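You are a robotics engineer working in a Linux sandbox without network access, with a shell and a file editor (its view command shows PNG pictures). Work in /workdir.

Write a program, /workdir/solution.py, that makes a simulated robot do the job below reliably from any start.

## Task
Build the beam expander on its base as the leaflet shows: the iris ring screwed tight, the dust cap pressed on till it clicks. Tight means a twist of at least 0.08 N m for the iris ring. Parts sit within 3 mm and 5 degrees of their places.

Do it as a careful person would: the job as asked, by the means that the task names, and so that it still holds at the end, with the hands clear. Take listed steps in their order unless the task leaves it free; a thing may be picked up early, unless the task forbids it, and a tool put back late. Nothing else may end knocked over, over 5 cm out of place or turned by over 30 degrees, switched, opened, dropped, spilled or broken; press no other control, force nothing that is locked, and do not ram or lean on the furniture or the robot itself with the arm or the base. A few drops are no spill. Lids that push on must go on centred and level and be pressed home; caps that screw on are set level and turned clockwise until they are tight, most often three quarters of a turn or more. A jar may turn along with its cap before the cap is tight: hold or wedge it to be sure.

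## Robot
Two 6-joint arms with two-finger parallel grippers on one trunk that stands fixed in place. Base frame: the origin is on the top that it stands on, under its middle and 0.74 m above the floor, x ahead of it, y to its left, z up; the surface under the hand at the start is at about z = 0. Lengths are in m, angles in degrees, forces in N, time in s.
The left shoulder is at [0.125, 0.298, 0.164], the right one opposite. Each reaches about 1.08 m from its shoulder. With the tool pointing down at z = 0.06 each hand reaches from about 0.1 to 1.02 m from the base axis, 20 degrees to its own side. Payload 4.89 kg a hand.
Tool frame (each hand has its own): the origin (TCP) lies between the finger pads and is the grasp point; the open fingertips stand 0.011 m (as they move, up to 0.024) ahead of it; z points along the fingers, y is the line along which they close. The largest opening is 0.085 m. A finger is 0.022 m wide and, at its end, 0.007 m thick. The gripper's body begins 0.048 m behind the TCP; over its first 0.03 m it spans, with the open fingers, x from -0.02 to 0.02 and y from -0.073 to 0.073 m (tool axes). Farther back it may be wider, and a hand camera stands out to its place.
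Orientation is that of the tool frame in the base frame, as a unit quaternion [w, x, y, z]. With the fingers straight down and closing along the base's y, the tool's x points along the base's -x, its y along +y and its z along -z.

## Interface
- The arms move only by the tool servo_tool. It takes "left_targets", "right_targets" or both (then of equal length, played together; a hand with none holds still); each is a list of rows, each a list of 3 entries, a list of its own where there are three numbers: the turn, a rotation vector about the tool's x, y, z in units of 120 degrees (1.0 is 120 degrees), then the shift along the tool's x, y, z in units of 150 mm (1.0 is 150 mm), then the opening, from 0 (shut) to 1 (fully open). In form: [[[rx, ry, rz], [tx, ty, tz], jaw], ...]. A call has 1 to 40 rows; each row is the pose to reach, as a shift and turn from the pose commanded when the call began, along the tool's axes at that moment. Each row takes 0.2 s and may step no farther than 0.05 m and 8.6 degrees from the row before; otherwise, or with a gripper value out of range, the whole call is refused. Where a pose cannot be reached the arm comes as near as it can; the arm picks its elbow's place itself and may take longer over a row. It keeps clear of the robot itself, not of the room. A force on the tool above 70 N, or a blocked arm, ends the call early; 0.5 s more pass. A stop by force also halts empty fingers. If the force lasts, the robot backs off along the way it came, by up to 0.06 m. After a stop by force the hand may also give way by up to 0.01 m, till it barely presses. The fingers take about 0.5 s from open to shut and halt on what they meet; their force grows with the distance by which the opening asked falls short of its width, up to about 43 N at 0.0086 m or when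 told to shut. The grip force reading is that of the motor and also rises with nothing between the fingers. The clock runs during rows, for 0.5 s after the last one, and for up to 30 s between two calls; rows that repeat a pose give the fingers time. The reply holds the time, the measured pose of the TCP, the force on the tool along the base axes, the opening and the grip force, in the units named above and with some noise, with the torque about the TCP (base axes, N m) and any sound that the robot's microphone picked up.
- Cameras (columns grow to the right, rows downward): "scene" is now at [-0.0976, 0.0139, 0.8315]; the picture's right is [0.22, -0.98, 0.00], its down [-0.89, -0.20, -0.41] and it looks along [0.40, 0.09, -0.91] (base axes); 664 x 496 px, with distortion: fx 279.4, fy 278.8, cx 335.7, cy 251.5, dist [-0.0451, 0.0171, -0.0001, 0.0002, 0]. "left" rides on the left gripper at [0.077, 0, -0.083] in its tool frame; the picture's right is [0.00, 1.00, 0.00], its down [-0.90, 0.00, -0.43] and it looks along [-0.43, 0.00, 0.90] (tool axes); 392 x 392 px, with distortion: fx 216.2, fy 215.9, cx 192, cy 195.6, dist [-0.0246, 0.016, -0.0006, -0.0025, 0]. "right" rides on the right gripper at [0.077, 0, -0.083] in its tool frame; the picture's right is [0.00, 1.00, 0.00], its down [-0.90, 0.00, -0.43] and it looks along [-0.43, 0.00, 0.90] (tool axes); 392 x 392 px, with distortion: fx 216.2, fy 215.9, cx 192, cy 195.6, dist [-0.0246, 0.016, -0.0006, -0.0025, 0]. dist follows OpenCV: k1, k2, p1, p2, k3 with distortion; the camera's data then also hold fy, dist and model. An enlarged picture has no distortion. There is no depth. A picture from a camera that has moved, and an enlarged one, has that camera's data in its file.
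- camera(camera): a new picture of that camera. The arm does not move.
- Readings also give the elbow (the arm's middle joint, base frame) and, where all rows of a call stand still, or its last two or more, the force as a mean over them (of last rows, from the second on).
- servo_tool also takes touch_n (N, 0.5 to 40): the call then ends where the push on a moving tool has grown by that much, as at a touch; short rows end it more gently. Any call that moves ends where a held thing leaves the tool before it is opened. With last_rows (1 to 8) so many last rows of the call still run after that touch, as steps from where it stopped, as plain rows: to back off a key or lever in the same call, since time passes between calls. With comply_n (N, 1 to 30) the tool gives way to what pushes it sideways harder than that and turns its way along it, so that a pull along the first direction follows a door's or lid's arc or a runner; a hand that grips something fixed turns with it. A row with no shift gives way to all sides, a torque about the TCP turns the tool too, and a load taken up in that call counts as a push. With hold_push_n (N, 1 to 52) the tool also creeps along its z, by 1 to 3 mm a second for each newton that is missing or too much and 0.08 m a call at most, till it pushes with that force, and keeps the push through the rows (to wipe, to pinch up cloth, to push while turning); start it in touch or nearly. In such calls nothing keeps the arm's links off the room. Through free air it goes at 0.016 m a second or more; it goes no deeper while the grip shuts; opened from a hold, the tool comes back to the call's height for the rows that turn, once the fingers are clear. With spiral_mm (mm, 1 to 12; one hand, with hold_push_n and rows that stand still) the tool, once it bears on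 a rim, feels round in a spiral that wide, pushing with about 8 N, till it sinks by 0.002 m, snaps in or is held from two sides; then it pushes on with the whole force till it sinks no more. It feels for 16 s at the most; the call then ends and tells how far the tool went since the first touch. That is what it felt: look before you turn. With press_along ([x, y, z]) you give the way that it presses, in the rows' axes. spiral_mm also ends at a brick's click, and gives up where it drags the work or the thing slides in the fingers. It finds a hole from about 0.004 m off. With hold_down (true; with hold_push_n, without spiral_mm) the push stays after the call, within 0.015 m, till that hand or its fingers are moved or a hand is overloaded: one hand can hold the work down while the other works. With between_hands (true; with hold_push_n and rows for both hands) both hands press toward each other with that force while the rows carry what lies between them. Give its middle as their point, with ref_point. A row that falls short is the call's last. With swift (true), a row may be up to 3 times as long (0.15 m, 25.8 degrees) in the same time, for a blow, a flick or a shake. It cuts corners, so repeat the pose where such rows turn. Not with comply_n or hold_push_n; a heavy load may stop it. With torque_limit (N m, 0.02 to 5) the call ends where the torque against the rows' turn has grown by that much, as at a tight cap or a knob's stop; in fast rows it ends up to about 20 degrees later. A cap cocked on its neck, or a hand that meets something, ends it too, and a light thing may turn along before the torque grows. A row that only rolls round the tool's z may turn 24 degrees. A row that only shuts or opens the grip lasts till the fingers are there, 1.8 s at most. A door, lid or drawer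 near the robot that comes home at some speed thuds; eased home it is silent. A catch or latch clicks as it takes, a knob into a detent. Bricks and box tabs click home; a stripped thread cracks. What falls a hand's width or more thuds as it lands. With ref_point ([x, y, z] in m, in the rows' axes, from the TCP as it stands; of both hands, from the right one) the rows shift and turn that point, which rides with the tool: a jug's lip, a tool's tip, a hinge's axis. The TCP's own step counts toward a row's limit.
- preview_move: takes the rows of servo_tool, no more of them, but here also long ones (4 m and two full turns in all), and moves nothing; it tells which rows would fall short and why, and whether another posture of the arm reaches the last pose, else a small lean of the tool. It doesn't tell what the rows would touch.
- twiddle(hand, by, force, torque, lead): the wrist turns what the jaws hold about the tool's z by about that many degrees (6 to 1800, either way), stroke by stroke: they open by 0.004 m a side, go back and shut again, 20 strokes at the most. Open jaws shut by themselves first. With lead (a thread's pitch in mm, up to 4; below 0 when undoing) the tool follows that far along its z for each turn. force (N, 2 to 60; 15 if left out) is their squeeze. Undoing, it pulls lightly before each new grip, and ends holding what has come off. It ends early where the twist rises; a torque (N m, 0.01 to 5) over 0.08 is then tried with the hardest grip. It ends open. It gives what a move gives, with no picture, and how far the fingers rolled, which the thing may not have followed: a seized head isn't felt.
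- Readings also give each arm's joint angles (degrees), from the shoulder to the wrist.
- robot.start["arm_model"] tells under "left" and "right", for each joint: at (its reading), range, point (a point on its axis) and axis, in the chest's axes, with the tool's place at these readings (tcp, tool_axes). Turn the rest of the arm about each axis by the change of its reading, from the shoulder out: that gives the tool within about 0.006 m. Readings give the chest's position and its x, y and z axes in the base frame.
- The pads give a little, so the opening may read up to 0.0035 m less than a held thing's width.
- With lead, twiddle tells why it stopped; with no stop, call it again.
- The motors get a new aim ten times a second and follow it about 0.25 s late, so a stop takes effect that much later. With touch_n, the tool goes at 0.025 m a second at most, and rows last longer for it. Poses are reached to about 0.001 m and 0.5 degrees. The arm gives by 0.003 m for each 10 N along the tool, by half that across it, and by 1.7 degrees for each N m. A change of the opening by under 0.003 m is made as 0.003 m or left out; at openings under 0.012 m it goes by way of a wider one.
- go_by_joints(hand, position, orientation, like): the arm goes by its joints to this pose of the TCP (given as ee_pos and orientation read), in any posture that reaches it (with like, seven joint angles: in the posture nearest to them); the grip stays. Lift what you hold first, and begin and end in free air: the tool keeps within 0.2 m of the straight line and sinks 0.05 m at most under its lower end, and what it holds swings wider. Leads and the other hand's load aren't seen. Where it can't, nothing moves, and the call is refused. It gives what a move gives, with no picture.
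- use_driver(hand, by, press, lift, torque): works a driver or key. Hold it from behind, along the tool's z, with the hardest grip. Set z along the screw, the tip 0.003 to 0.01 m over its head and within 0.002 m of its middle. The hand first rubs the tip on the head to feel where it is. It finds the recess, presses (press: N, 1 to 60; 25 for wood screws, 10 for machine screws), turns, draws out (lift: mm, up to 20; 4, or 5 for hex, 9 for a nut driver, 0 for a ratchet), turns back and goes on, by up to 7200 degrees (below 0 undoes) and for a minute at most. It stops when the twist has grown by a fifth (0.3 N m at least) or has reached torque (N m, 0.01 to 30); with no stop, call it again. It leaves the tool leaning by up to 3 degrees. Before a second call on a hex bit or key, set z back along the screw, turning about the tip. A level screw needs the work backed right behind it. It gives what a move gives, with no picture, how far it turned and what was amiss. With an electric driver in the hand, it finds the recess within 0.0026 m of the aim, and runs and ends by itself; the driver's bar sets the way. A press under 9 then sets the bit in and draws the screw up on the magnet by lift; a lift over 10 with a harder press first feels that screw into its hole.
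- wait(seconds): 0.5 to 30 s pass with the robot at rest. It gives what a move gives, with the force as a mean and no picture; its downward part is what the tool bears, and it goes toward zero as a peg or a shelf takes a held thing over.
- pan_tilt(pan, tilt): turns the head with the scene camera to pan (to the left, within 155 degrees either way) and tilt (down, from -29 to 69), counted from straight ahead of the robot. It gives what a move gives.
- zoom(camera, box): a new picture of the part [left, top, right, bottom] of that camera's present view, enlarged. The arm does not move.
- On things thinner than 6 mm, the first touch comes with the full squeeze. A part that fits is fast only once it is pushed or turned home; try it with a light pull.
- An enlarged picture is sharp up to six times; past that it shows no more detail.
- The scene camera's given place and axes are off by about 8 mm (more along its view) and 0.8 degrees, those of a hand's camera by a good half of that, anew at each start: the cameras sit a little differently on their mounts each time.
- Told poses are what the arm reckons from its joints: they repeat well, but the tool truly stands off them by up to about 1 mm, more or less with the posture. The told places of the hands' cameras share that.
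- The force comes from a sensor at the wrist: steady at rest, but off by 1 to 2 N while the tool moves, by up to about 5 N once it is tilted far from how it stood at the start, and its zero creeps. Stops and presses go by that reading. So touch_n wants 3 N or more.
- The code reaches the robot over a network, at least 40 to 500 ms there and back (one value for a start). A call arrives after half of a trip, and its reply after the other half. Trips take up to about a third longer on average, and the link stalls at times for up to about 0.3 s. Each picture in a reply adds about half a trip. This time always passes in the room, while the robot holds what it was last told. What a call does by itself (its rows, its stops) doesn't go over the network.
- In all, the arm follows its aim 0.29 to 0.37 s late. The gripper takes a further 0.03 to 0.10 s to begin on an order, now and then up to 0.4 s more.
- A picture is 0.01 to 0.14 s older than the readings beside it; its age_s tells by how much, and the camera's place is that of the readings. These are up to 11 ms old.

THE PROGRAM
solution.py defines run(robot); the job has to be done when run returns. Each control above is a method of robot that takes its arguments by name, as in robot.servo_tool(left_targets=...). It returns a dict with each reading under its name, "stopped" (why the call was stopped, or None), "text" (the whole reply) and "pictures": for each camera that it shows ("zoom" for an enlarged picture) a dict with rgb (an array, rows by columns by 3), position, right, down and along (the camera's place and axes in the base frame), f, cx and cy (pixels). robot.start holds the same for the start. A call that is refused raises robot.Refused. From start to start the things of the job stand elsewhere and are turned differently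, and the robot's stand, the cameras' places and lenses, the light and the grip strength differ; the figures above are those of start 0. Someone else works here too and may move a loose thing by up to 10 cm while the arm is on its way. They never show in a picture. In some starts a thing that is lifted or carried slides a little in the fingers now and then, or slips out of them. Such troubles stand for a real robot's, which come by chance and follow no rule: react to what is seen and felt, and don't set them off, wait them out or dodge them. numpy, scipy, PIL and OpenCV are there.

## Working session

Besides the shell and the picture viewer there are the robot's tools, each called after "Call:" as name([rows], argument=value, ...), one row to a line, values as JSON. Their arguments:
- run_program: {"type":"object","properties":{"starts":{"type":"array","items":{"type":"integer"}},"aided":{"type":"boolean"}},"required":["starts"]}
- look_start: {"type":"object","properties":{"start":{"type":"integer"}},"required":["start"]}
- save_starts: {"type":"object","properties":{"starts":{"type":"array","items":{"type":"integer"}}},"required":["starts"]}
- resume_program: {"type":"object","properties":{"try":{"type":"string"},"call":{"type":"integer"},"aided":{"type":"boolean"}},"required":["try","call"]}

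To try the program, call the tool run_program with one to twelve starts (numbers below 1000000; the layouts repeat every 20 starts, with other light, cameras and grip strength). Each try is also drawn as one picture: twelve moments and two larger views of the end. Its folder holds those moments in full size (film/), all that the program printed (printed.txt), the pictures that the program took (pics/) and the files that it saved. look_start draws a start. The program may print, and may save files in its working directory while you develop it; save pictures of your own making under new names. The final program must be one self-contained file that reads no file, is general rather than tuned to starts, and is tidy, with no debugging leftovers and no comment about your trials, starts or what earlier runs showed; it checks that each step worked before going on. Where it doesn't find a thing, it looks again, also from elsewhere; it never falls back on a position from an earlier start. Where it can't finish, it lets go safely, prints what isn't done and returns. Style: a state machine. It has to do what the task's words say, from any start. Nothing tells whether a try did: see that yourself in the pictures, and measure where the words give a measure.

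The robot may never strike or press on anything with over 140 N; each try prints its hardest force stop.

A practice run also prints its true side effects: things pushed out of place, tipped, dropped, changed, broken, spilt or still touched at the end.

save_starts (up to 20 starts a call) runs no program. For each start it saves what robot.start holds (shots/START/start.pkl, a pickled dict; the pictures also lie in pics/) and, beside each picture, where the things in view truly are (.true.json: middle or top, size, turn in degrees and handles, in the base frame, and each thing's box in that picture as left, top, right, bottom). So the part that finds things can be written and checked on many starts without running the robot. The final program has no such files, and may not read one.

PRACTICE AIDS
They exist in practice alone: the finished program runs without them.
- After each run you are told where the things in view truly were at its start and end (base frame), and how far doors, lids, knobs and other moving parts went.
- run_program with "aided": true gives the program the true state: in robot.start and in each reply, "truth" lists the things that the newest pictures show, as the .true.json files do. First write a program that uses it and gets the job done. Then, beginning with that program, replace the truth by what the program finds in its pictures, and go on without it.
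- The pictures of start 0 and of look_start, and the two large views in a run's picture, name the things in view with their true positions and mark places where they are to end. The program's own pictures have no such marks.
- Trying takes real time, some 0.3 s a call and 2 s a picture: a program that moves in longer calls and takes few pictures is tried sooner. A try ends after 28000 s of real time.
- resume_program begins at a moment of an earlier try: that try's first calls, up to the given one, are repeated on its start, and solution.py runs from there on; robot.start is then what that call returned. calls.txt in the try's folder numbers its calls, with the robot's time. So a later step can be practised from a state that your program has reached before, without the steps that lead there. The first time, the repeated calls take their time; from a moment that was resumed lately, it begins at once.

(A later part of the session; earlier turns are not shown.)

View /workdir/pics/a2.jpg

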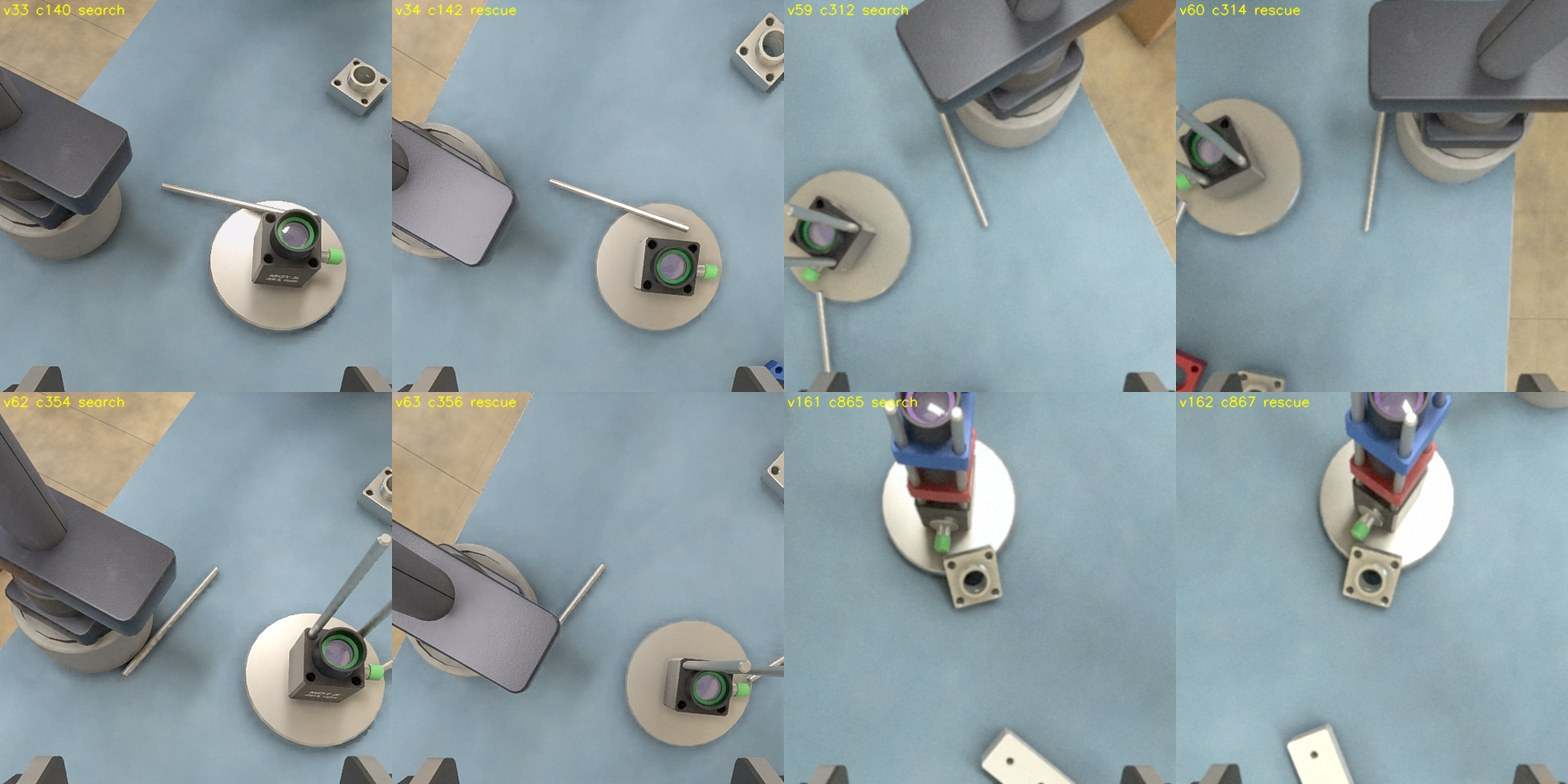

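```bash
cd /workdir/dev; ls; wc -l p[0-9]*.py; cat p00_head.py p10_geom.py
```

```text
c1.py
c2.py
c3.py
c4.py
dbg.py
e1.py
e2.py
e3.py
e4.py
e5.py
ed.py
ev.sh
f1.py
f2.py
f3.py
inj.py
k1.py
k2.py
lib0.py
m1.py
meas0.py
mk.sh
mont.py
off.py
old
p00_head.py
p10_geom.py
p20_shapes.py
p30_vision.py
p35_kit.py
p36_survey.py
p40_arm.py
p50_bench.py
p60_calib.py
p70_handling.py
p80_machine.py
plan_test.py
pt2.py
r.py
s1.py
s2.py
s3.py
s4.py
s5.py
s6.py
s7.py
t1.py
t10.py
t11.py
t2.py
t3.py
t4.py
t5.py
t6.py
t7.py
t8.py
t9.py
tail_dbg.py
tr.sh
u1.py
v.py
w1.py
w2.py
w3.py
w4.py
x1.py
x2.py
x3.py
x4.py
x5.py
x6.py
x7.py
y1.py
y2.py
y3.py
y4.py
y5.py
z1.py
   18 p00_head.py
   93 p10_geom.py
  192 p20_shapes.py
  184 p30_vision.py
   87 p35_kit.py
  173 p36_survey.py
  265 p40_arm.py
  217 p50_bench.py
   59 p60_calib.py
  269 p70_handling.py
  379 p80_machine.py
 1936 total
"""Build the beam expander that the leaflet shows.

Lengths are in mm and angles in degrees; poses are 4x4 matrices in the base frame.
The head camera finds the parts roughly.  Each hand camera is calibrated on the base,
and then measures, by fitting the parts' edges, a part on the table, the same part
in the fingers and the place where it goes.  Touch tells when a part is home.
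"""
from collections import Counter
from contextlib import suppress
from dataclasses import dataclass
from enum import Enum, auto

import cv2
import numpy as np
from scipy import ndimage
from scipy.optimize import least_squares
from scipy.signal import find_peaks
from scipy.spatial.transform import Rotation


# ---------------------------------------------------------------- geometry

X, Y, Z = np.eye(3)


def rot(axis, degrees):
    return Rotation.from_rotvec(np.multiply(axis, degrees), degrees=True).as_matrix()


def rotvec(R):
    return Rotation.from_matrix(R).as_rotvec(degrees=True)


def frame(p=(0, 0, 0), R=np.eye(3)):
    T = np.eye(4)
    T[:3, :3], T[:3, 3] = R, p
    return T


def upright(p, yaw=0.0):
    return frame(p, rot(Z, yaw))


def inverse(T):
    return frame(-T[:3, :3].T @ T[:3, 3], T[:3, :3].T)


def apply(T, points):
    return np.asarray(points, float) @ T[:3, :3].T + T[:3, 3]


def shifted(T, step):
    return frame(T[:3, 3] + step, T[:3, :3])


def turned(T, R, pivot):
    """T turned by R about a point, both given in the base frame."""
    return frame(pivot - R @ pivot, R) @ T


def nudged(T, twist):
    """T moved along, then turned about its own axes."""
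    return T @ frame(twist[:3], rot(twist[3:], 1))


def unit(v):
    return v / np.maximum(np.linalg.norm(v, axis=-1, keepdims=True), 1e-9)


def wrap(angle, period=360.0):
    return (angle + period / 2) % period - period / 2


def heading(v):
    return np.degrees(np.arctan2(v[1], v[0]))


def yaw_of(T):
    return heading(T[:3, 0])


def lean_of(T):
    return np.degrees(np.arccos(np.clip(T[2, 2], -1, 1)))


def apart(A, B):
    """Level distance between two poses."""
    return np.linalg.norm(A[:2, 3] - B[:2, 3])


def turn_onto(a, b):
    """The smallest rotation that takes direction a to direction b."""
    return Rotation.align_vectors([b], [a])[0].as_matrix()


def pointing_down(p, yaw, tilt=0.0):
    """A tool pose.  At yaw 0 the camera looks along +x; tilt turns its view towards the nadir."""
    return frame(p, rot(Z, yaw) @ np.diag([-1.0, 1.0, -1.0]) @ rot(Y, tilt))


def tool_yaw(T):
    return heading(T[:3, 1]) - 90


def tool_tilt(T):
    return np.degrees(np.arctan2(T[2, 0], -T[2, 2]))


def facing(point, spot, yaw, tilt=0.0):
    """The tool pose that has the point at a spot of the tool's frame."""
    return pointing_down(point, yaw, tilt) @ frame(-np.array(spot, float))
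```

```bash
cd /workdir/dev; cat p70_handling.py
```

```text
# ---------------------------------------------------------------- planning how to move a part

FINGER_GAP = 10.0                               # how much wider than a part the fingers open to take it
SHIFTING_TILTS = (0, 20, -20, 35, -35, 55)
TURNING_TILTS = ((-35, 55), (55, -35))          # at the pick and at the put-down: a quarter turn


@dataclass
class Move:
    """A way to take a part, and either seat it or put it down again handier."""
    hand: Hand
    part: Part
    grasp: np.ndarray
    viewpoint: np.ndarray
    last_tilt: float
    seating: bool
    retried: bool = False


def corner_drop(tilt):
    """How far a tilted fingertip's corner lies under its middle."""
    return 11 * abs(np.sin(np.radians(tilt)))


def grasps(part, tilt, last_tilt, seating):
    """The tool poses that take a part with one tilt, such that it can be let go with another."""
    kind, pitch, turn = part.kind, part.pitch(), np.sign(last_tilt - tilt)
    axis = heading(part.pose[:3, 2])
    if pitch == LYING:
        yaws = [axis + 90 + 90 * turn] if turn and kind in ONE_WAY else [axis, axis + 180]
        low = 0.8 if kind is ROD else 2 if turn else max(2, kind.shape.width / 2 - 12)
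        aside, half = 0.0, kind.shape.height / 2
    else:
        yaws = yaw_of(part.pose) + np.arange(0, 360, 90 if kind.square else 15)
        low = kind.low if seating else 2
        aside, half = (3 if kind.square else -8) * np.sin(np.radians(tilt)), kind.shape.width / 2
    if turn:
        aside = turn * (half - (58 if kind is ROD else 2) - corner_drop(last_tilt))
    tips = np.r_[part.middle()[:2], part.heights()[0] + low + corner_drop(tilt)]
    return [facing(tips + rot(Z, yaw) @ (aside * X), fingertip(kind.shape.width) * Z, yaw, tilt) for yaw in yaws]


def viewpoint(part, grasp):
    """A pose over a grasp from which the camera looks down on the part."""
    over = shifted(grasp, 65 * Z)
    gap = (part.middle() - (over @ CAMERA_MOUNT)[:3, 3]) * [0.6, 0.6, 0]
    return shifted(over, unit(gap) * min(np.linalg.norm(gap), 45))


def squared_up(kind, pose):
    """The same pose of a held part, counted with its y along the fingers' closing line."""
    if kind not in ONE_WAY and pose[2, 2] > 0.2:
        pose = kind.reversed(pose)
    spin = heading(pose[:3, :3].T @ Y) - 90
    return pose @ upright((0, 0, 0), 90 * round(spin / 90) if kind.square else spin)


def seatings(bench, kind, seat, held):
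    """For each way round: the tool's pose with the part seated, above the tower, and beside that to look."""
    caged = kind is not ROD and any(part.kind is ROD and part.heights()[1] > seat[2] for part in bench.built)
    rise = max(bench.tower().height - seat[2], kind.entry) + (22 if kind is ROD else 10)
    options = []
    for turn in range(0, 360, 90 if caged else 15):
        seated = bench.base @ upright(seat, turn) @ inverse(held)
        back = unit(-seated[:3, 0] * [1, 1, 0]) * (1 if tool_tilt(seated) < 20 else -1.6)
        over = shifted(seated, rise * Z)
        options.append([seated, over, shifted(over, (kind.radius + 22) * back)])
    return options


def best_seating(bench, hand, kind, seat, held):
    return bench.best(hand, seatings(bench, kind, seat, held), kind.shape.width + 8, None if kind is ROD else BASE)


def ways_onward(part):
    """Tilt at the pick, tilt at the end, whether it ends on the seat, and what speaks against it."""
    if part.pitch() == UPRIGHT:
        return [(tilt, tilt, True, tilt / 15) for tilt in part.kind.tilts]
    return [(-35, 55, True, 0)] if part.kind is ROD else [(*tilts, False, 0) for tilts in TURNING_TILTS]


def ways_aside(part):
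    """Likewise, for moving a part to where it is handier."""
    return [(tilt, tilt, False, 8 + abs(tilt) / 15) for tilt in SHIFTING_TILTS if not part.is_standing_rod()]


def best_move(bench, part, seat, ways):
    """The best move of a part in one of these ways, with its rating."""
    kind, rated = part.kind, [(-np.inf, None)]
    for tilt, last_tilt, seating, cost in ways:
        for hand in bench.hands:
            options = [[G, viewpoint(part, G), hand.raised(G, 220)]
                       for G in grasps(part, tilt, last_tilt, seating) if hand.reaches(G)]
            rating, poses = bench.best(hand, options, kind.shape.width + FINGER_GAP, part)
            if poses and seating:
                held = squared_up(kind, inverse(poses[0]) @ part.pose)
                rating = min(rating, best_seating(bench, hand, kind, seat, held)[0] + 4)
            if np.isfinite(rating):
                rated.append((rating - cost - 3 * hand.parked, Move(hand, part, *poses[:2], last_tilt, seating)))
    return max(rated, key=lambda entry: entry[0])


def plan_move(bench, kind, seat):
    """The best way to get a loose part of this kind nearer to its seat, or None."""
    return max((best_move(bench, part, seat, ways_onward(part) + ways_aside(part))
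                for part in bench.loose if part.kind is kind), key=lambda entry: entry[0])[1]


def plan_rescue(bench, kind, patch):
    """A way to take a part that shows only as a patch: across its narrowest width, as low as there is room."""
    middle, spans = patch.mean(0), []
    for yaw in range(0, 360, 10):
        along, across, _ = ((patch - middle) @ rot(Z, yaw)).T
        for aside in np.array([0, -0.2, 0.2]) * np.ptp(along):
            ends = across[abs(along - aside) < 14] if (abs(along - aside) < 14).any() else across
            spans.append((np.ptp(ends), yaw, middle + rot(Z, yaw) @ (aside, (ends.min() + ends.max()) / 2, 0)))
    width = min(span[0] for span in spans)
    opening = min(width + 24, FULL_OPENING)
    for floor in (0, 12, 26):
        rated = []
        for hand in bench.hands:
            options = [facing((*at[:2], floor + 1.5 + corner_drop(tilt)), fingertip(width) * Z, yaw, tilt)
                       for span, yaw, at in spans if span < 1.15 * width + 3 for tilt in (0, 20, -20)]
            options = [[G, shifted(G, 60 * Z), hand.raised(G, 220)] for G in options
                       if hand.reaches(G) and bench.room(hand, [G], width, bench.posts()) > 1]
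            rated += [(rating - abs(tool_tilt(poses[0])) / 10 - 3 * hand.parked, hand, poses)
                      for rating, poses in bench.rated(hand, options, opening)]
        rating, hand, poses = max(rated, key=lambda entry: entry[0], default=(-np.inf, None, None))
        if rating > -6:
            part = Part(kind, kind.resting(middle, tool_yaw(poses[0]), LYING if kind is ROD else UPRIGHT, floor))
            return Move(hand, part, *poses[:2], tool_tilt(poses[0]), False), opening
    raise Trouble(f"there is no way to take the fallen {kind.name}")


def settled(part, at, floor=0.0):
    """The pose that a part, held about level, takes when put down over a point."""
    axis = part.pose[:3, 2]
    level = unit(axis * ([1, 1, 0] if part.pitch() == LYING else [0, 0, 1]))
    flat = Part(part.kind, turned(part.pose, turn_onto(axis, level), part.middle()))
    return shifted(flat.pose, np.r_[at - flat.middle()[:2], floor - flat.heights()[0]])


def putting_down(bench, hand, tilt, seat):
    """The tool's pose for putting its load on a roomy spot, in a way that lets the next move go on from there."""
    load, posts = hand.load, bench.posts()
    spots = np.mgrid[180:460:15, -300:301:15].reshape(2, -1).T
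    room = (np.linalg.norm(spots[:, None] - posts[:, :2], axis=2) - posts[:, 2] - np.minimum(posts[:, 3], 150) / 3).min(1)
    reach = np.min([np.linalg.norm(spots - other.foot[:2], axis=1) for other in bench.hands], 0)
    worth = np.minimum(room, 80) - np.linalg.norm(spots - hand.pose[:2, 3], axis=1) / 30 - np.maximum(350 - reach, 0)
    options = []
    for _ in range(8):
        at = spots[worth.argmax()]
        worth[np.linalg.norm(spots - at, axis=1) < 40] = -np.inf
        for yaw in range(0, 360, 20):
            down = settled(Part(load.kind, pointing_down((0, 0, 0), yaw, tilt) @ load.pose), at) @ inverse(load.pose)
            options.append([down, shifted(down, 45 * Z)])
    best = (-np.inf, None)
    for rating, (down, _) in bench.rated(hand, options, load.kind.shape.width + FINGER_GAP, load=load, enough=45):
        if min(rating / 4, 8) <= best[0]:
            break
        part = Part(load.kind, down @ load.pose)
        onward = max(best_move(bench, part, seat, ways_onward(part))[0], -50)
        best = max(best, (min(rating / 4, onward), down), key=lambda entry: entry[0])
    return best[1]


# ---------------------------------------------------------------- measuring with a hand's camera

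def look_at(hand, part, margin):
    """A view of a part, or of the head of a standing rod, and the shape that is to be seen in it."""
    shape = part.kind.shape
    if part.is_standing_rod():
        return hand.look(apply(part.pose, 118 * Z), 8 + margin), ROD_HEAD
    return hand.look(part.middle(), np.hypot(part.kind.radius, shape.height / 2) + margin), shape


def find_close_up(hand, part):
    """Fit a part near where it is thought to be.  One that has fallen may lie the other way round."""
    (view, shape), kind = look_at(hand, part, 16), part.kind
    turns = (-4, 0, 4) if kind.square or part.pitch() == LYING else (0,)
    fits = [locate(view, shape, [turned(pose, rot(Z, turn), part.middle()) for turn in turns], 14,
                   (5, 5, 0.5, 0, 0, 3), hand.screens(), pivot=kind.shape.height / 2)
            for pose in [part.pose, kind.reversed(part.pose)][:1 + (kind in ONE_WAY)]]
    return fits[-1] if fits[-1].score > fits[0].score + 0.08 else fits[0]


def measure_load(hand):
    """Find how the part sits in the fingers: the grip turns it a little, and it may have slid down."""
    kind, screens = hand.load.kind, hand.screens()
    standing_rod = Part(kind, hand.pose @ hand.load.pose).is_standing_rod()
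    held = squared_up(kind, hand.load.pose)
    view, shape = look_at(hand, Part(kind, shifted(hand.pose @ held, -5 * Z)), 10)
    prior = view.tool @ held
    guesses = [shifted(prior, -slide * Z) for slide in np.arange(-3, 30 if standing_rod else 12, 1.5)]
    grip = np.clip(apply(inverse(held), 10 * Z)[2], 0, kind.shape.height)
    spread = (0.2, 1, 10, 0, 0, 0) if standing_rod else (0.5, 1, 5, 2, 4, 2)
    fit = locate(view, shape, guesses, 1.0, spread, screens, pivot=grip, prior=prior, yaw=tool_yaw(view.tool))
    if fit.score < GOOD_FIT:
        raise Unseen(f"the {kind.name} is not seen in the fingers")
    hand.load.pose = inverse(view.tool) @ fit.pose


def measure_foot(hand):
    """Turn a held rod's pose about its head, so that it ends at the first rim that shows along its shaft.

    The hand rises between the pictures: the rim keeps its place in them, and what lies behind it does not.
    """
    swings, profiles = np.arange(-11, 11, 0.1), []
    for rise in (0, 14, 14):
        if rise:
            hand.go(shifted(hand.aim, rise * Z), step=10)
        view = hand.look((hand.pose @ hand.load.pose)[:3, 3], 16)
        pose = view.tool @ hand.load.pose
        near = unit((view.camera[:3, 3] - pose[:3, 3]) * [1, 1, 0])
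        rim = np.array([rot(Z, turn) @ near for turn in range(-60, 61, 10)])
        feet = pose[:3, 3] + np.outer(swings, near)
        inner, outer = (view.sample(LIFTED_SHADOWS[view.rgb], view.project(feet[:, None] + radius * rim + 0.9 * Z)).mean(1)
                        for radius in (2.7, 3.3))
        profiles.append(ndimage.gaussian_filter1d(np.linalg.norm(outer - inner, axis=1), 1))
    steps = np.median(profiles, 0)
    peaks = find_peaks(steps, prominence=max(6, steps.max() / 5))[0]
    if len(peaks):
        head = apply(pose, ROD.shape.height * Z)
        hand.load.pose = inverse(view.tool) @ turned(pose, turn_onto(pose[:3, 2], head - feet[peaks[0]]), head)


def measure_tower(bench, hand, height, *more):
    """Find the base again from the edges of what stands on it, round about this height."""
    view, tower, screens = hand.look(apply(bench.base, height * Z), 36), bench.tower(*more), hand.screens(True)
    fit = refine([view], tower, bench.base, (3, 3, 0.3, 0, 0, 2), screens, height)
    if fit.score < CLEAR_FIT:
        guesses = [bench.base @ upright((0, 0, 0), turn) for turn in (-4, 0, 4)]
        fit = locate(view, tower, guesses, 12, (3, 3, 0.3, 0, 0, 2), screens, pivot=height)
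    if fit.score < GOOD_FIT:
        raise Unseen("the base is not where it was")
    bench.base = fit.pose
    return view


def tower_views(bench, part):
    """Tool poses from which the camera looks aslant at a part of the tower, between the open fingers."""
    top = apply(bench.base, part.pose[:3, 3] + part.kind.shape.height * Z)
    spot = (-10, 0, max(bench.tower().height - top[2], 0) + 55)
    return [facing(top, spot, yaw_of(bench.base) + turn) for turn in range(0, 360, 30)]


def search_views(point):
    """Tool poses from which the camera sees the table round a point, clear of the fingers."""
    spot = apply(CAMERA_MOUNT, (0, -90, 320))
    return [facing(point, spot, yaw, tilt) for tilt in (40, 20) for yaw in range(0, 360, 30)]


def is_seated(bench, hand, part, proud=0.0):
    """Whether the picture shows a part, posed in the base's frame, at that place or up to proud above it."""
    kind, top = part.kind, part.kind.shape.height * Z
    if kind is ROD:
        view = look_at(hand, Part(ROD, bench.base @ part.pose), 10)[0]
    else:
        view = measure_tower(bench, hand, part.heights()[1] - 5, part)
    seat, screens = bench.base @ part.pose, [*hand.screens(), (bench.tower(), bench.base)]
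    level = max((refine([view], kind.shape, shifted(seat, z * Z), (0.4, 0.4, 0.5, 0, 0, 1), screens)
                 for z in {0.0, proud}), key=lambda fit: fit.score)
    free = refine([view], kind.shape, level.pose, (1, 1, 3, 4, 4, 2), screens)
    pose = free.pose if free.score > level.score + 0.05 else level.pose
    off = apply(pose, top) - apply(seat, top)
    off[2] -= np.clip(off[2], 0, proud)
    return level.score > SEATED_FIT and lean_of(pose) < 4 and np.linalg.norm(off) < 1.8
```

```bash
cd /workdir/dev; cat p80_machine.py
```

```text
# ---------------------------------------------------------------- the state machine

MOST_ATTEMPTS = 30                # plans and recoveries in one step
HOME = 1.5                        # how near to its seat a part counts as home
NUDGES = [(0, 0), (0, 0), (1.4, 0), (-1.4, 0), (0, 1.4), (0, -1.4), (2.8, 0), (-2.8, 0)]
LOWEST_IN_CAGE = 104.5            # the knuckles meet the rods' ends if the fingertips go lower
IRIS_TORQUE, IRIS_LEAD = 0.2, 1.0
CAP_PUSHES = (15, 25, 38, 50)


class State(Enum):
    SURVEY = auto()
    CALIBRATE = auto()
    PLAN = auto()
    INSPECT = auto()
    SEARCH = auto()
    RESCUE = auto()
    PICK = auto()
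    PUT_DOWN = auto()
    PUT_BACK = auto()
    CARRY = auto()
    INSERT = auto()
    LET_IN = auto()
    SCREW = auto()
    SQUARE = auto()
    PRESS = auto()
    CHECK = auto()
    RECOVER = auto()
    FINISH = auto()
    DONE = auto()


class Builder:
    """Each state is the method of its name, which returns the next state."""

    def __init__(self, robot):
        self.robot, self.bench = robot, Bench(robot)
        self.hand = self.bench.hands[0]
        self.move = None              # the present pick, and what is to follow it
        self.turn = 0.0               # the part's turn on its seat
        self.over = self.beside = None
        self.attempts = 0             # in the present step
        self.last_seen = np.zeros(3)  # where a search begins
        self.rescues = []             # where the fingers have gone for a stray patch
        self.lifted = False           # whether the step's part has been taken up
        self.fastened = False         # whether it has been screwed tight or has clicked

    def run(self, state=State.SURVEY):
        while state is not State.DONE:
            self.attempts += state in (State.PLAN, State.RECOVER)
            if self.attempts > MOST_ATTEMPTS:
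                state = State.FINISH
            try:
                state = getattr(self, state.name.lower())()
            except (Trouble, self.robot.Refused) as trouble:
                print(trouble)
                state = State.DONE if state is State.FINISH else State.RECOVER

    @property
    def step(self):
        return STEPS[len(self.bench.built)]

    def seated(self):
        """The tool's pose with its load on the seat."""
        return self.bench.base @ upright(self.step[1], self.turn) @ inverse(self.hand.load.pose)

    def height_over_seat(self):
        return (self.hand.pose @ self.hand.load.pose)[2, 3] - apply(self.bench.base, self.step[1])[2]

    def take(self, hand):
        self.hand = hand
        self.bench.use(hand)

    # Finding out

    def survey(self):
        self.bench.survey()
        return State.PLAN if all(hand.calibrated for hand in self.bench.hands) else State.CALIBRATE

    def calibrate(self):
        bench = self.bench
        for hand in reversed(bench.hands):
            if not hand.calibrated:
                seen = bench.base
                self.take(hand)
                calibrate(bench, hand)
                bench.correct_head((bench.base[:3, 3] - seen[:3, 3]) * [1, 1, 0])
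        return State.PLAN

    def plan(self):
        if len(self.bench.built) == len(STEPS):
            return State.FINISH
        kind, seat = self.step
        if self.bench.missing()[kind]:
            return State.INSPECT if self.lifted else State.SEARCH
        self.move = plan_move(self.bench, kind, seat)
        if not self.move:
            raise Trouble(f"there is no way to take the {kind.name}")
        return State.PICK

    def inspect(self):
        """A part that has left the fingers may be in its place after all: see that from two sides."""
        bench, (kind, seat) = self.bench, self.step
        part = Part(kind, upright(seat))
        views = tower_views(bench, part)
        for _ in range(2):
            hand, self.beside = bench.best_hand(views)
            if not hand:
                return State.SEARCH
            self.go_to_look(hand, self.beside)
            if not is_seated(bench, hand, part, kind.proud):
                return State.SEARCH
            views = [T for T in views if apart(T @ CAMERA_MOUNT, self.beside @ CAMERA_MOUNT) > 80]
        return State.CHECK if self.fastened else {IRIS: State.SCREW, CAP: State.PRESS}.get(kind, State.CHECK)

    def search(self):
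        """Look the table over with the hands' cameras, beginning with the likeliest places."""
        bench, kind = self.bench, self.step[0]
        grid = [np.array([x, y, 0.0]) for x in (130, 330, 530) for y in range(-500, 501, 200)]
        grid.sort(key=lambda point: np.linalg.norm(point - self.last_seen))
        for point in [patch.mean(0) for patch in self.strays()] + [self.last_seen] + grid:
            self.look_over(point)
            if not bench.missing()[kind]:
                return State.PLAN
            if self.strays():
                return State.RESCUE
        raise Trouble(f"the {kind.name} is nowhere to be seen")

    def look_over(self, point):
        hand, pose = self.bench.best_hand(search_views(point * [1, 1, 0]))
        if hand:
            self.go_to_look(hand, pose)
            self.bench.gather(self.bench.hand_plan(hand, point * [1, 1, 0]))

    def go_to_look(self, hand, pose):
        self.take(hand)
        hand.asked_opening = FULL_OPENING
        self.bench.spoilt.append(pose)
        self.bench.travel(hand, pose)

    def strays(self):
        """The patches that may be the step's part and have not been tried too often, the nearest first."""
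        patches = [patch for kind, patch in self.bench.strays if kind is self.step[0]
                   and sum(np.linalg.norm(patch.mean(0) - point) < 25 for point in self.rescues) < 3]
        return sorted(patches, key=lambda patch: np.linalg.norm(patch.mean(0) - self.last_seen))

    # Handling

    def pick(self):
        bench, move = self.bench, self.move
        hand, part, kind = move.hand, move.part, move.part.kind
        self.take(hand)
        self.last_seen = part.middle()
        bench.spoilt.append(move.grasp)
        hand.asked_opening = kind.shape.width + FINGER_GAP
        bench.travel(hand, move.viewpoint)
        grip, fit = inverse(part.pose) @ move.grasp, find_close_up(hand, part)
        if fit.score < GOOD_FIT:
            return self.lose(part)
        same_way_round, part.pose = fit.pose[:3, 2] @ part.pose[:3, 2] > 0, fit.pose
        if not same_way_round:
            print(f"the {kind.name} lies the other way round")
            return State.PLAN
        grasp = part.pose @ grip
        lowest_tip = apply(grasp, fingertip(hand.opening) * Z)[2] - corner_drop(tool_tilt(grasp))
        above = shifted(grasp, (part.heights()[1] + 8 - lowest_tip) * Z)
        hand.go(above)
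        if hand.feel((grasp, 5), force=6) and hand.pose[2, 3] > grasp[2, 3] + 2:
            raise Trouble(f"the fingers met something over the {kind.name}")
        view, shape = look_at(hand, part, 6)
        fit = locate(view, shape, [part.pose], 2, (5, 5, 0.5, 0, 0, 3), hand.screens(), pivot=kind.shape.height / 2)
        if fit.score < GOOD_FIT:
            hand.go(above)
            return self.lose(part)
        part.pose = fit.pose
        move.grasp = part.pose @ grip
        hand.go(move.grasp)
        hand.grip(part)
        bench.spoilt.pop()
        bench.loose.remove(part)
        return self.lift()

    def lose(self, part):
        print(f"the {part.kind.name} is not where it was")
        self.bench.loose.remove(part)
        self.bench.doubted.append(part)
        return State.SEARCH

    def rescue(self):
        """A fallen part that leans on something is taken by its outline, and moved to a clear spot."""
        bench, kind = self.bench, self.step[0]
        self.last_seen = self.strays()[0].mean(0)
        self.look_over(self.last_seen)
        if not self.strays():
            return State.PLAN
        self.rescues.append(self.strays()[0].mean(0))
        self.move, opening = plan_rescue(bench, kind, self.strays()[0])
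        hand, grasp = self.move.hand, self.move.grasp
        self.take(hand)
        bench.spoilt.append(grasp)
        hand.asked_opening = opening
        bench.travel(hand, self.move.viewpoint)
        if hand.feel((shifted(grasp, 35 * Z), 5), (grasp, 2), force=4):
            hand.go(shifted(hand.aim, 2 * Z))
        hand.grip_by_feel(self.move.part)
        self.move.grasp, bench.doubted = hand.aim, []
        return self.lift()

    def lift(self):
        self.lifted = True
        self.hand.go(shifted(self.hand.aim, 45 * Z), step=10)
        return State.CARRY if self.move.seating else State.PUT_DOWN

    def put_down(self):
        hand, kind = self.hand, self.step[0]
        pose = putting_down(self.bench, hand, self.move.last_tilt, self.step[1])
        if pose is None:
            raise Trouble(f"there is no place to put the {kind.name} down")
        at = Part(kind, pose @ hand.load.pose).middle()[:2]
        self.bench.travel(hand, shifted(pose, 45 * Z))
        with suppress(Unseen):
            measure_load(hand)
        self.set_down(settled(Part(kind, hand.pose @ hand.load.pose), at) @ inverse(hand.load.pose))
        return State.PLAN

    def put_back(self):
        self.bench.travel(self.hand, shifted(self.move.grasp, 45 * Z))
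        self.set_down(self.move.grasp)
        return State.SURVEY

    def set_down(self, pose):
        hand, part = self.hand, Part(self.hand.load.kind, pose @ self.hand.load.pose)
        hand.go(shifted(pose, 35 * Z))
        touched = hand.feel((shifted(pose, 5 * Z), 3), (shifted(pose, -5 * Z), 1), force=4)
        if not touched or part.is_standing_rod() and hand.pose[2, 3] > pose[2, 3] + 16:
            raise Trouble(f"the {part.kind.name} would not stay there")
        hand.release(FINGER_GAP)
        self.bench.loose.append(part)
        hand.go(shifted(hand.aim, 60 * Z), step=15)

    def carry(self):
        bench, hand, (kind, seat) = self.bench, self.hand, self.step
        hand.load.pose = squared_up(kind, hand.load.pose)
        poses = best_seating(bench, hand, kind, seat, hand.load.pose)[1]
        if not poses:
            raise Trouble(f"there is no way to seat the {kind.name}")
        seated, self.over, self.beside = poses
        bench.spoilt.append(seated)
        self.turn = yaw_of(inverse(bench.base) @ seated @ hand.load.pose)
        bench.travel(hand, self.beside, margin=9)
        measure_load(hand)
        measure_tower(bench, hand, seat[2] + kind.entry)
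        if kind is ROD:
            measure_foot(hand)
        self.over = shifted(self.seated(), (self.over[2, 3] - seated[2, 3]) * Z)
        hand.go(shifted(hand.aim, max(self.over[2, 3] - hand.aim[2, 3], 0) * Z), step=10)
        if hand.feel((self.over, 5), force=5):
            raise Trouble(f"the {kind.name} met the tower")
        return State.LET_IN if kind is GOLD else State.INSERT

    def insert(self):
        """Lower the part by touch.  Where it lands on a rim, measure again and try a little to the side."""
        hand, (kind, seat) = self.hand, self.step
        for nudge in NUDGES:
            goal = nudged(self.seated(), np.r_[nudge, 0, 0, 0, 0])
            legs = [(kind.entry + 3, 4), (kind.entry - 4, 1), (3, 2.5), (-4, 1)]
            legs = [(shifted(goal, z * Z), step) for z, step in legs if z != 3 or kind.entry > 12]
            touched = hand.feel(*legs, force=5)
            if touched and self.height_over_seat() > HOME:
                measure_load(hand)
            if touched and self.height_over_seat() < (kind.entry - 1 if kind.proud else HOME):
                return State.SCREW if kind is IRIS else self.let_go()
            hand.go(shifted(hand.aim, max(kind.entry + 4 - self.height_over_seat(), 4) * Z), step=5)
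            measure_load(hand)
            measure_tower(self.bench, hand, seat[2] + kind.entry)
        raise Trouble(f"the {kind.name} does not go in")

    def let_in(self):
        """The fingers cannot reach this seat between the rods: the part slips down the last bit."""
        hand, seated = self.hand, self.seated()
        tips = apply(seated, fingertip(hand.opening) * Z)[2]
        hand.feel((shifted(seated, (LOWEST_IN_CAGE - tips) * Z), 3), force=4)
        return self.let_go(4)

    def screw(self):
        hand = self.hand
        if not hand.load:
            self.grip_on_tower(Part(IRIS, upright(np.add(self.step[1], IRIS.proud * Z))))
        tight = hand.tighten(IRIS_TORQUE, IRIS_LEAD) or hand.tighten(IRIS_TORQUE, IRIS_LEAD)
        hand.go(shifted(hand.aim, 30 * Z), step=12)
        if not tight:
            raise Trouble("the iris ring does not get tight")
        return State.SQUARE

    def square(self):
        """The twist has turned the cage within its play: the flat pads set the end plate straight again."""
        self.grip_on_tower(self.bench.built[-1])
        self.hand.release()
        self.hand.go(shifted(self.hand.aim, 45 * Z), step=12)
        self.fastened = True
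        return State.CHECK

    def grip_on_tower(self, part):
        """Take hold of a part, posed in the base's frame, from above."""
        bench, hand = self.bench, self.hand
        part = Part(part.kind, bench.base @ part.pose)
        hand.asked_opening = part.kind.shape.width + FINGER_GAP
        options = [[grasp, shifted(grasp, 45 * Z)] for grasp in grasps(part, 0, 0, True)]
        poses = bench.best(hand, options, hand.asked_opening, BASE)[1]
        if not poses:
            raise Trouble(f"there is no way to take hold of the {part.kind.name}")
        hand.go(poses[1])
        if hand.feel((poses[0], 5), force=5):
            raise Trouble("the fingers met the tower")
        hand.grip(part)

    def press(self):
        """Press the cap home with the shut fingertips."""
        hand, top = self.hand, apply(self.bench.base, np.add(self.step[1], CAP.shape.height * Z))
        home = facing(top, fingertip(0) * Z, tool_yaw(hand.pose))
        hand.go(shifted(home, 25 * Z), step=12)
        hand.set_opening(0)
        hand.feel((shifted(home, 10 * Z), 4), (shifted(home, -3 * Z), 1), force=5)
        for force in CAP_PUSHES:
            hand.push(force)
            if hand.clicked:
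                break
        self.fastened = hand.clicked
        hand.back_off(40)
        if not self.fastened:
            raise Trouble("the dust cap does not click")
        return State.CHECK

    def let_go(self, gap=8.0):
        hand = self.hand
        hand.release(gap)
        hand.go(shifted(hand.aim, (self.over[2, 3] - hand.aim[2, 3]) * Z), step=12)
        return State.PRESS if self.step[0] is CAP else State.CHECK

    def check(self):
        kind, seat = self.step
        part = Part(kind, upright(seat))
        self.hand.asked_opening = 60
        self.hand.go(self.beside, step=20)
        if not is_seated(self.bench, self.hand, part):
            raise Trouble(f"the {kind.name} is not on its seat")
        self.bench.built.append(part)
        self.attempts, self.lifted, self.fastened = 0, False, False
        self.rescues, self.bench.spoilt, self.bench.doubted = [], [], []
        return State.PLAN

    # Getting out of trouble

    def recover(self):
        hand = self.hand
        self.last_seen = hand.pose[:3, 3]
        if not hand.parked:
            hand.back_off(20)
            hand.go(hand.raised(hand.aim, max(hand.aim[2, 3], 280)), step=15)
        if not hand.load:
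            return State.SURVEY
        self.move.retried = not self.move.retried
        return State.PUT_BACK if not self.move.retried else State.CARRY if self.move.seating else State.PUT_DOWN

    def finish(self):
        for kind, _ in STEPS[len(self.bench.built):]:
            print(f"not done: {kind.name}")
        if self.hand.load:
            self.recover()
            self.put_back()
        for hand in self.bench.hands:
            hand.park()
        return State.DONE


def run(robot):
    Builder(robot).run()
```

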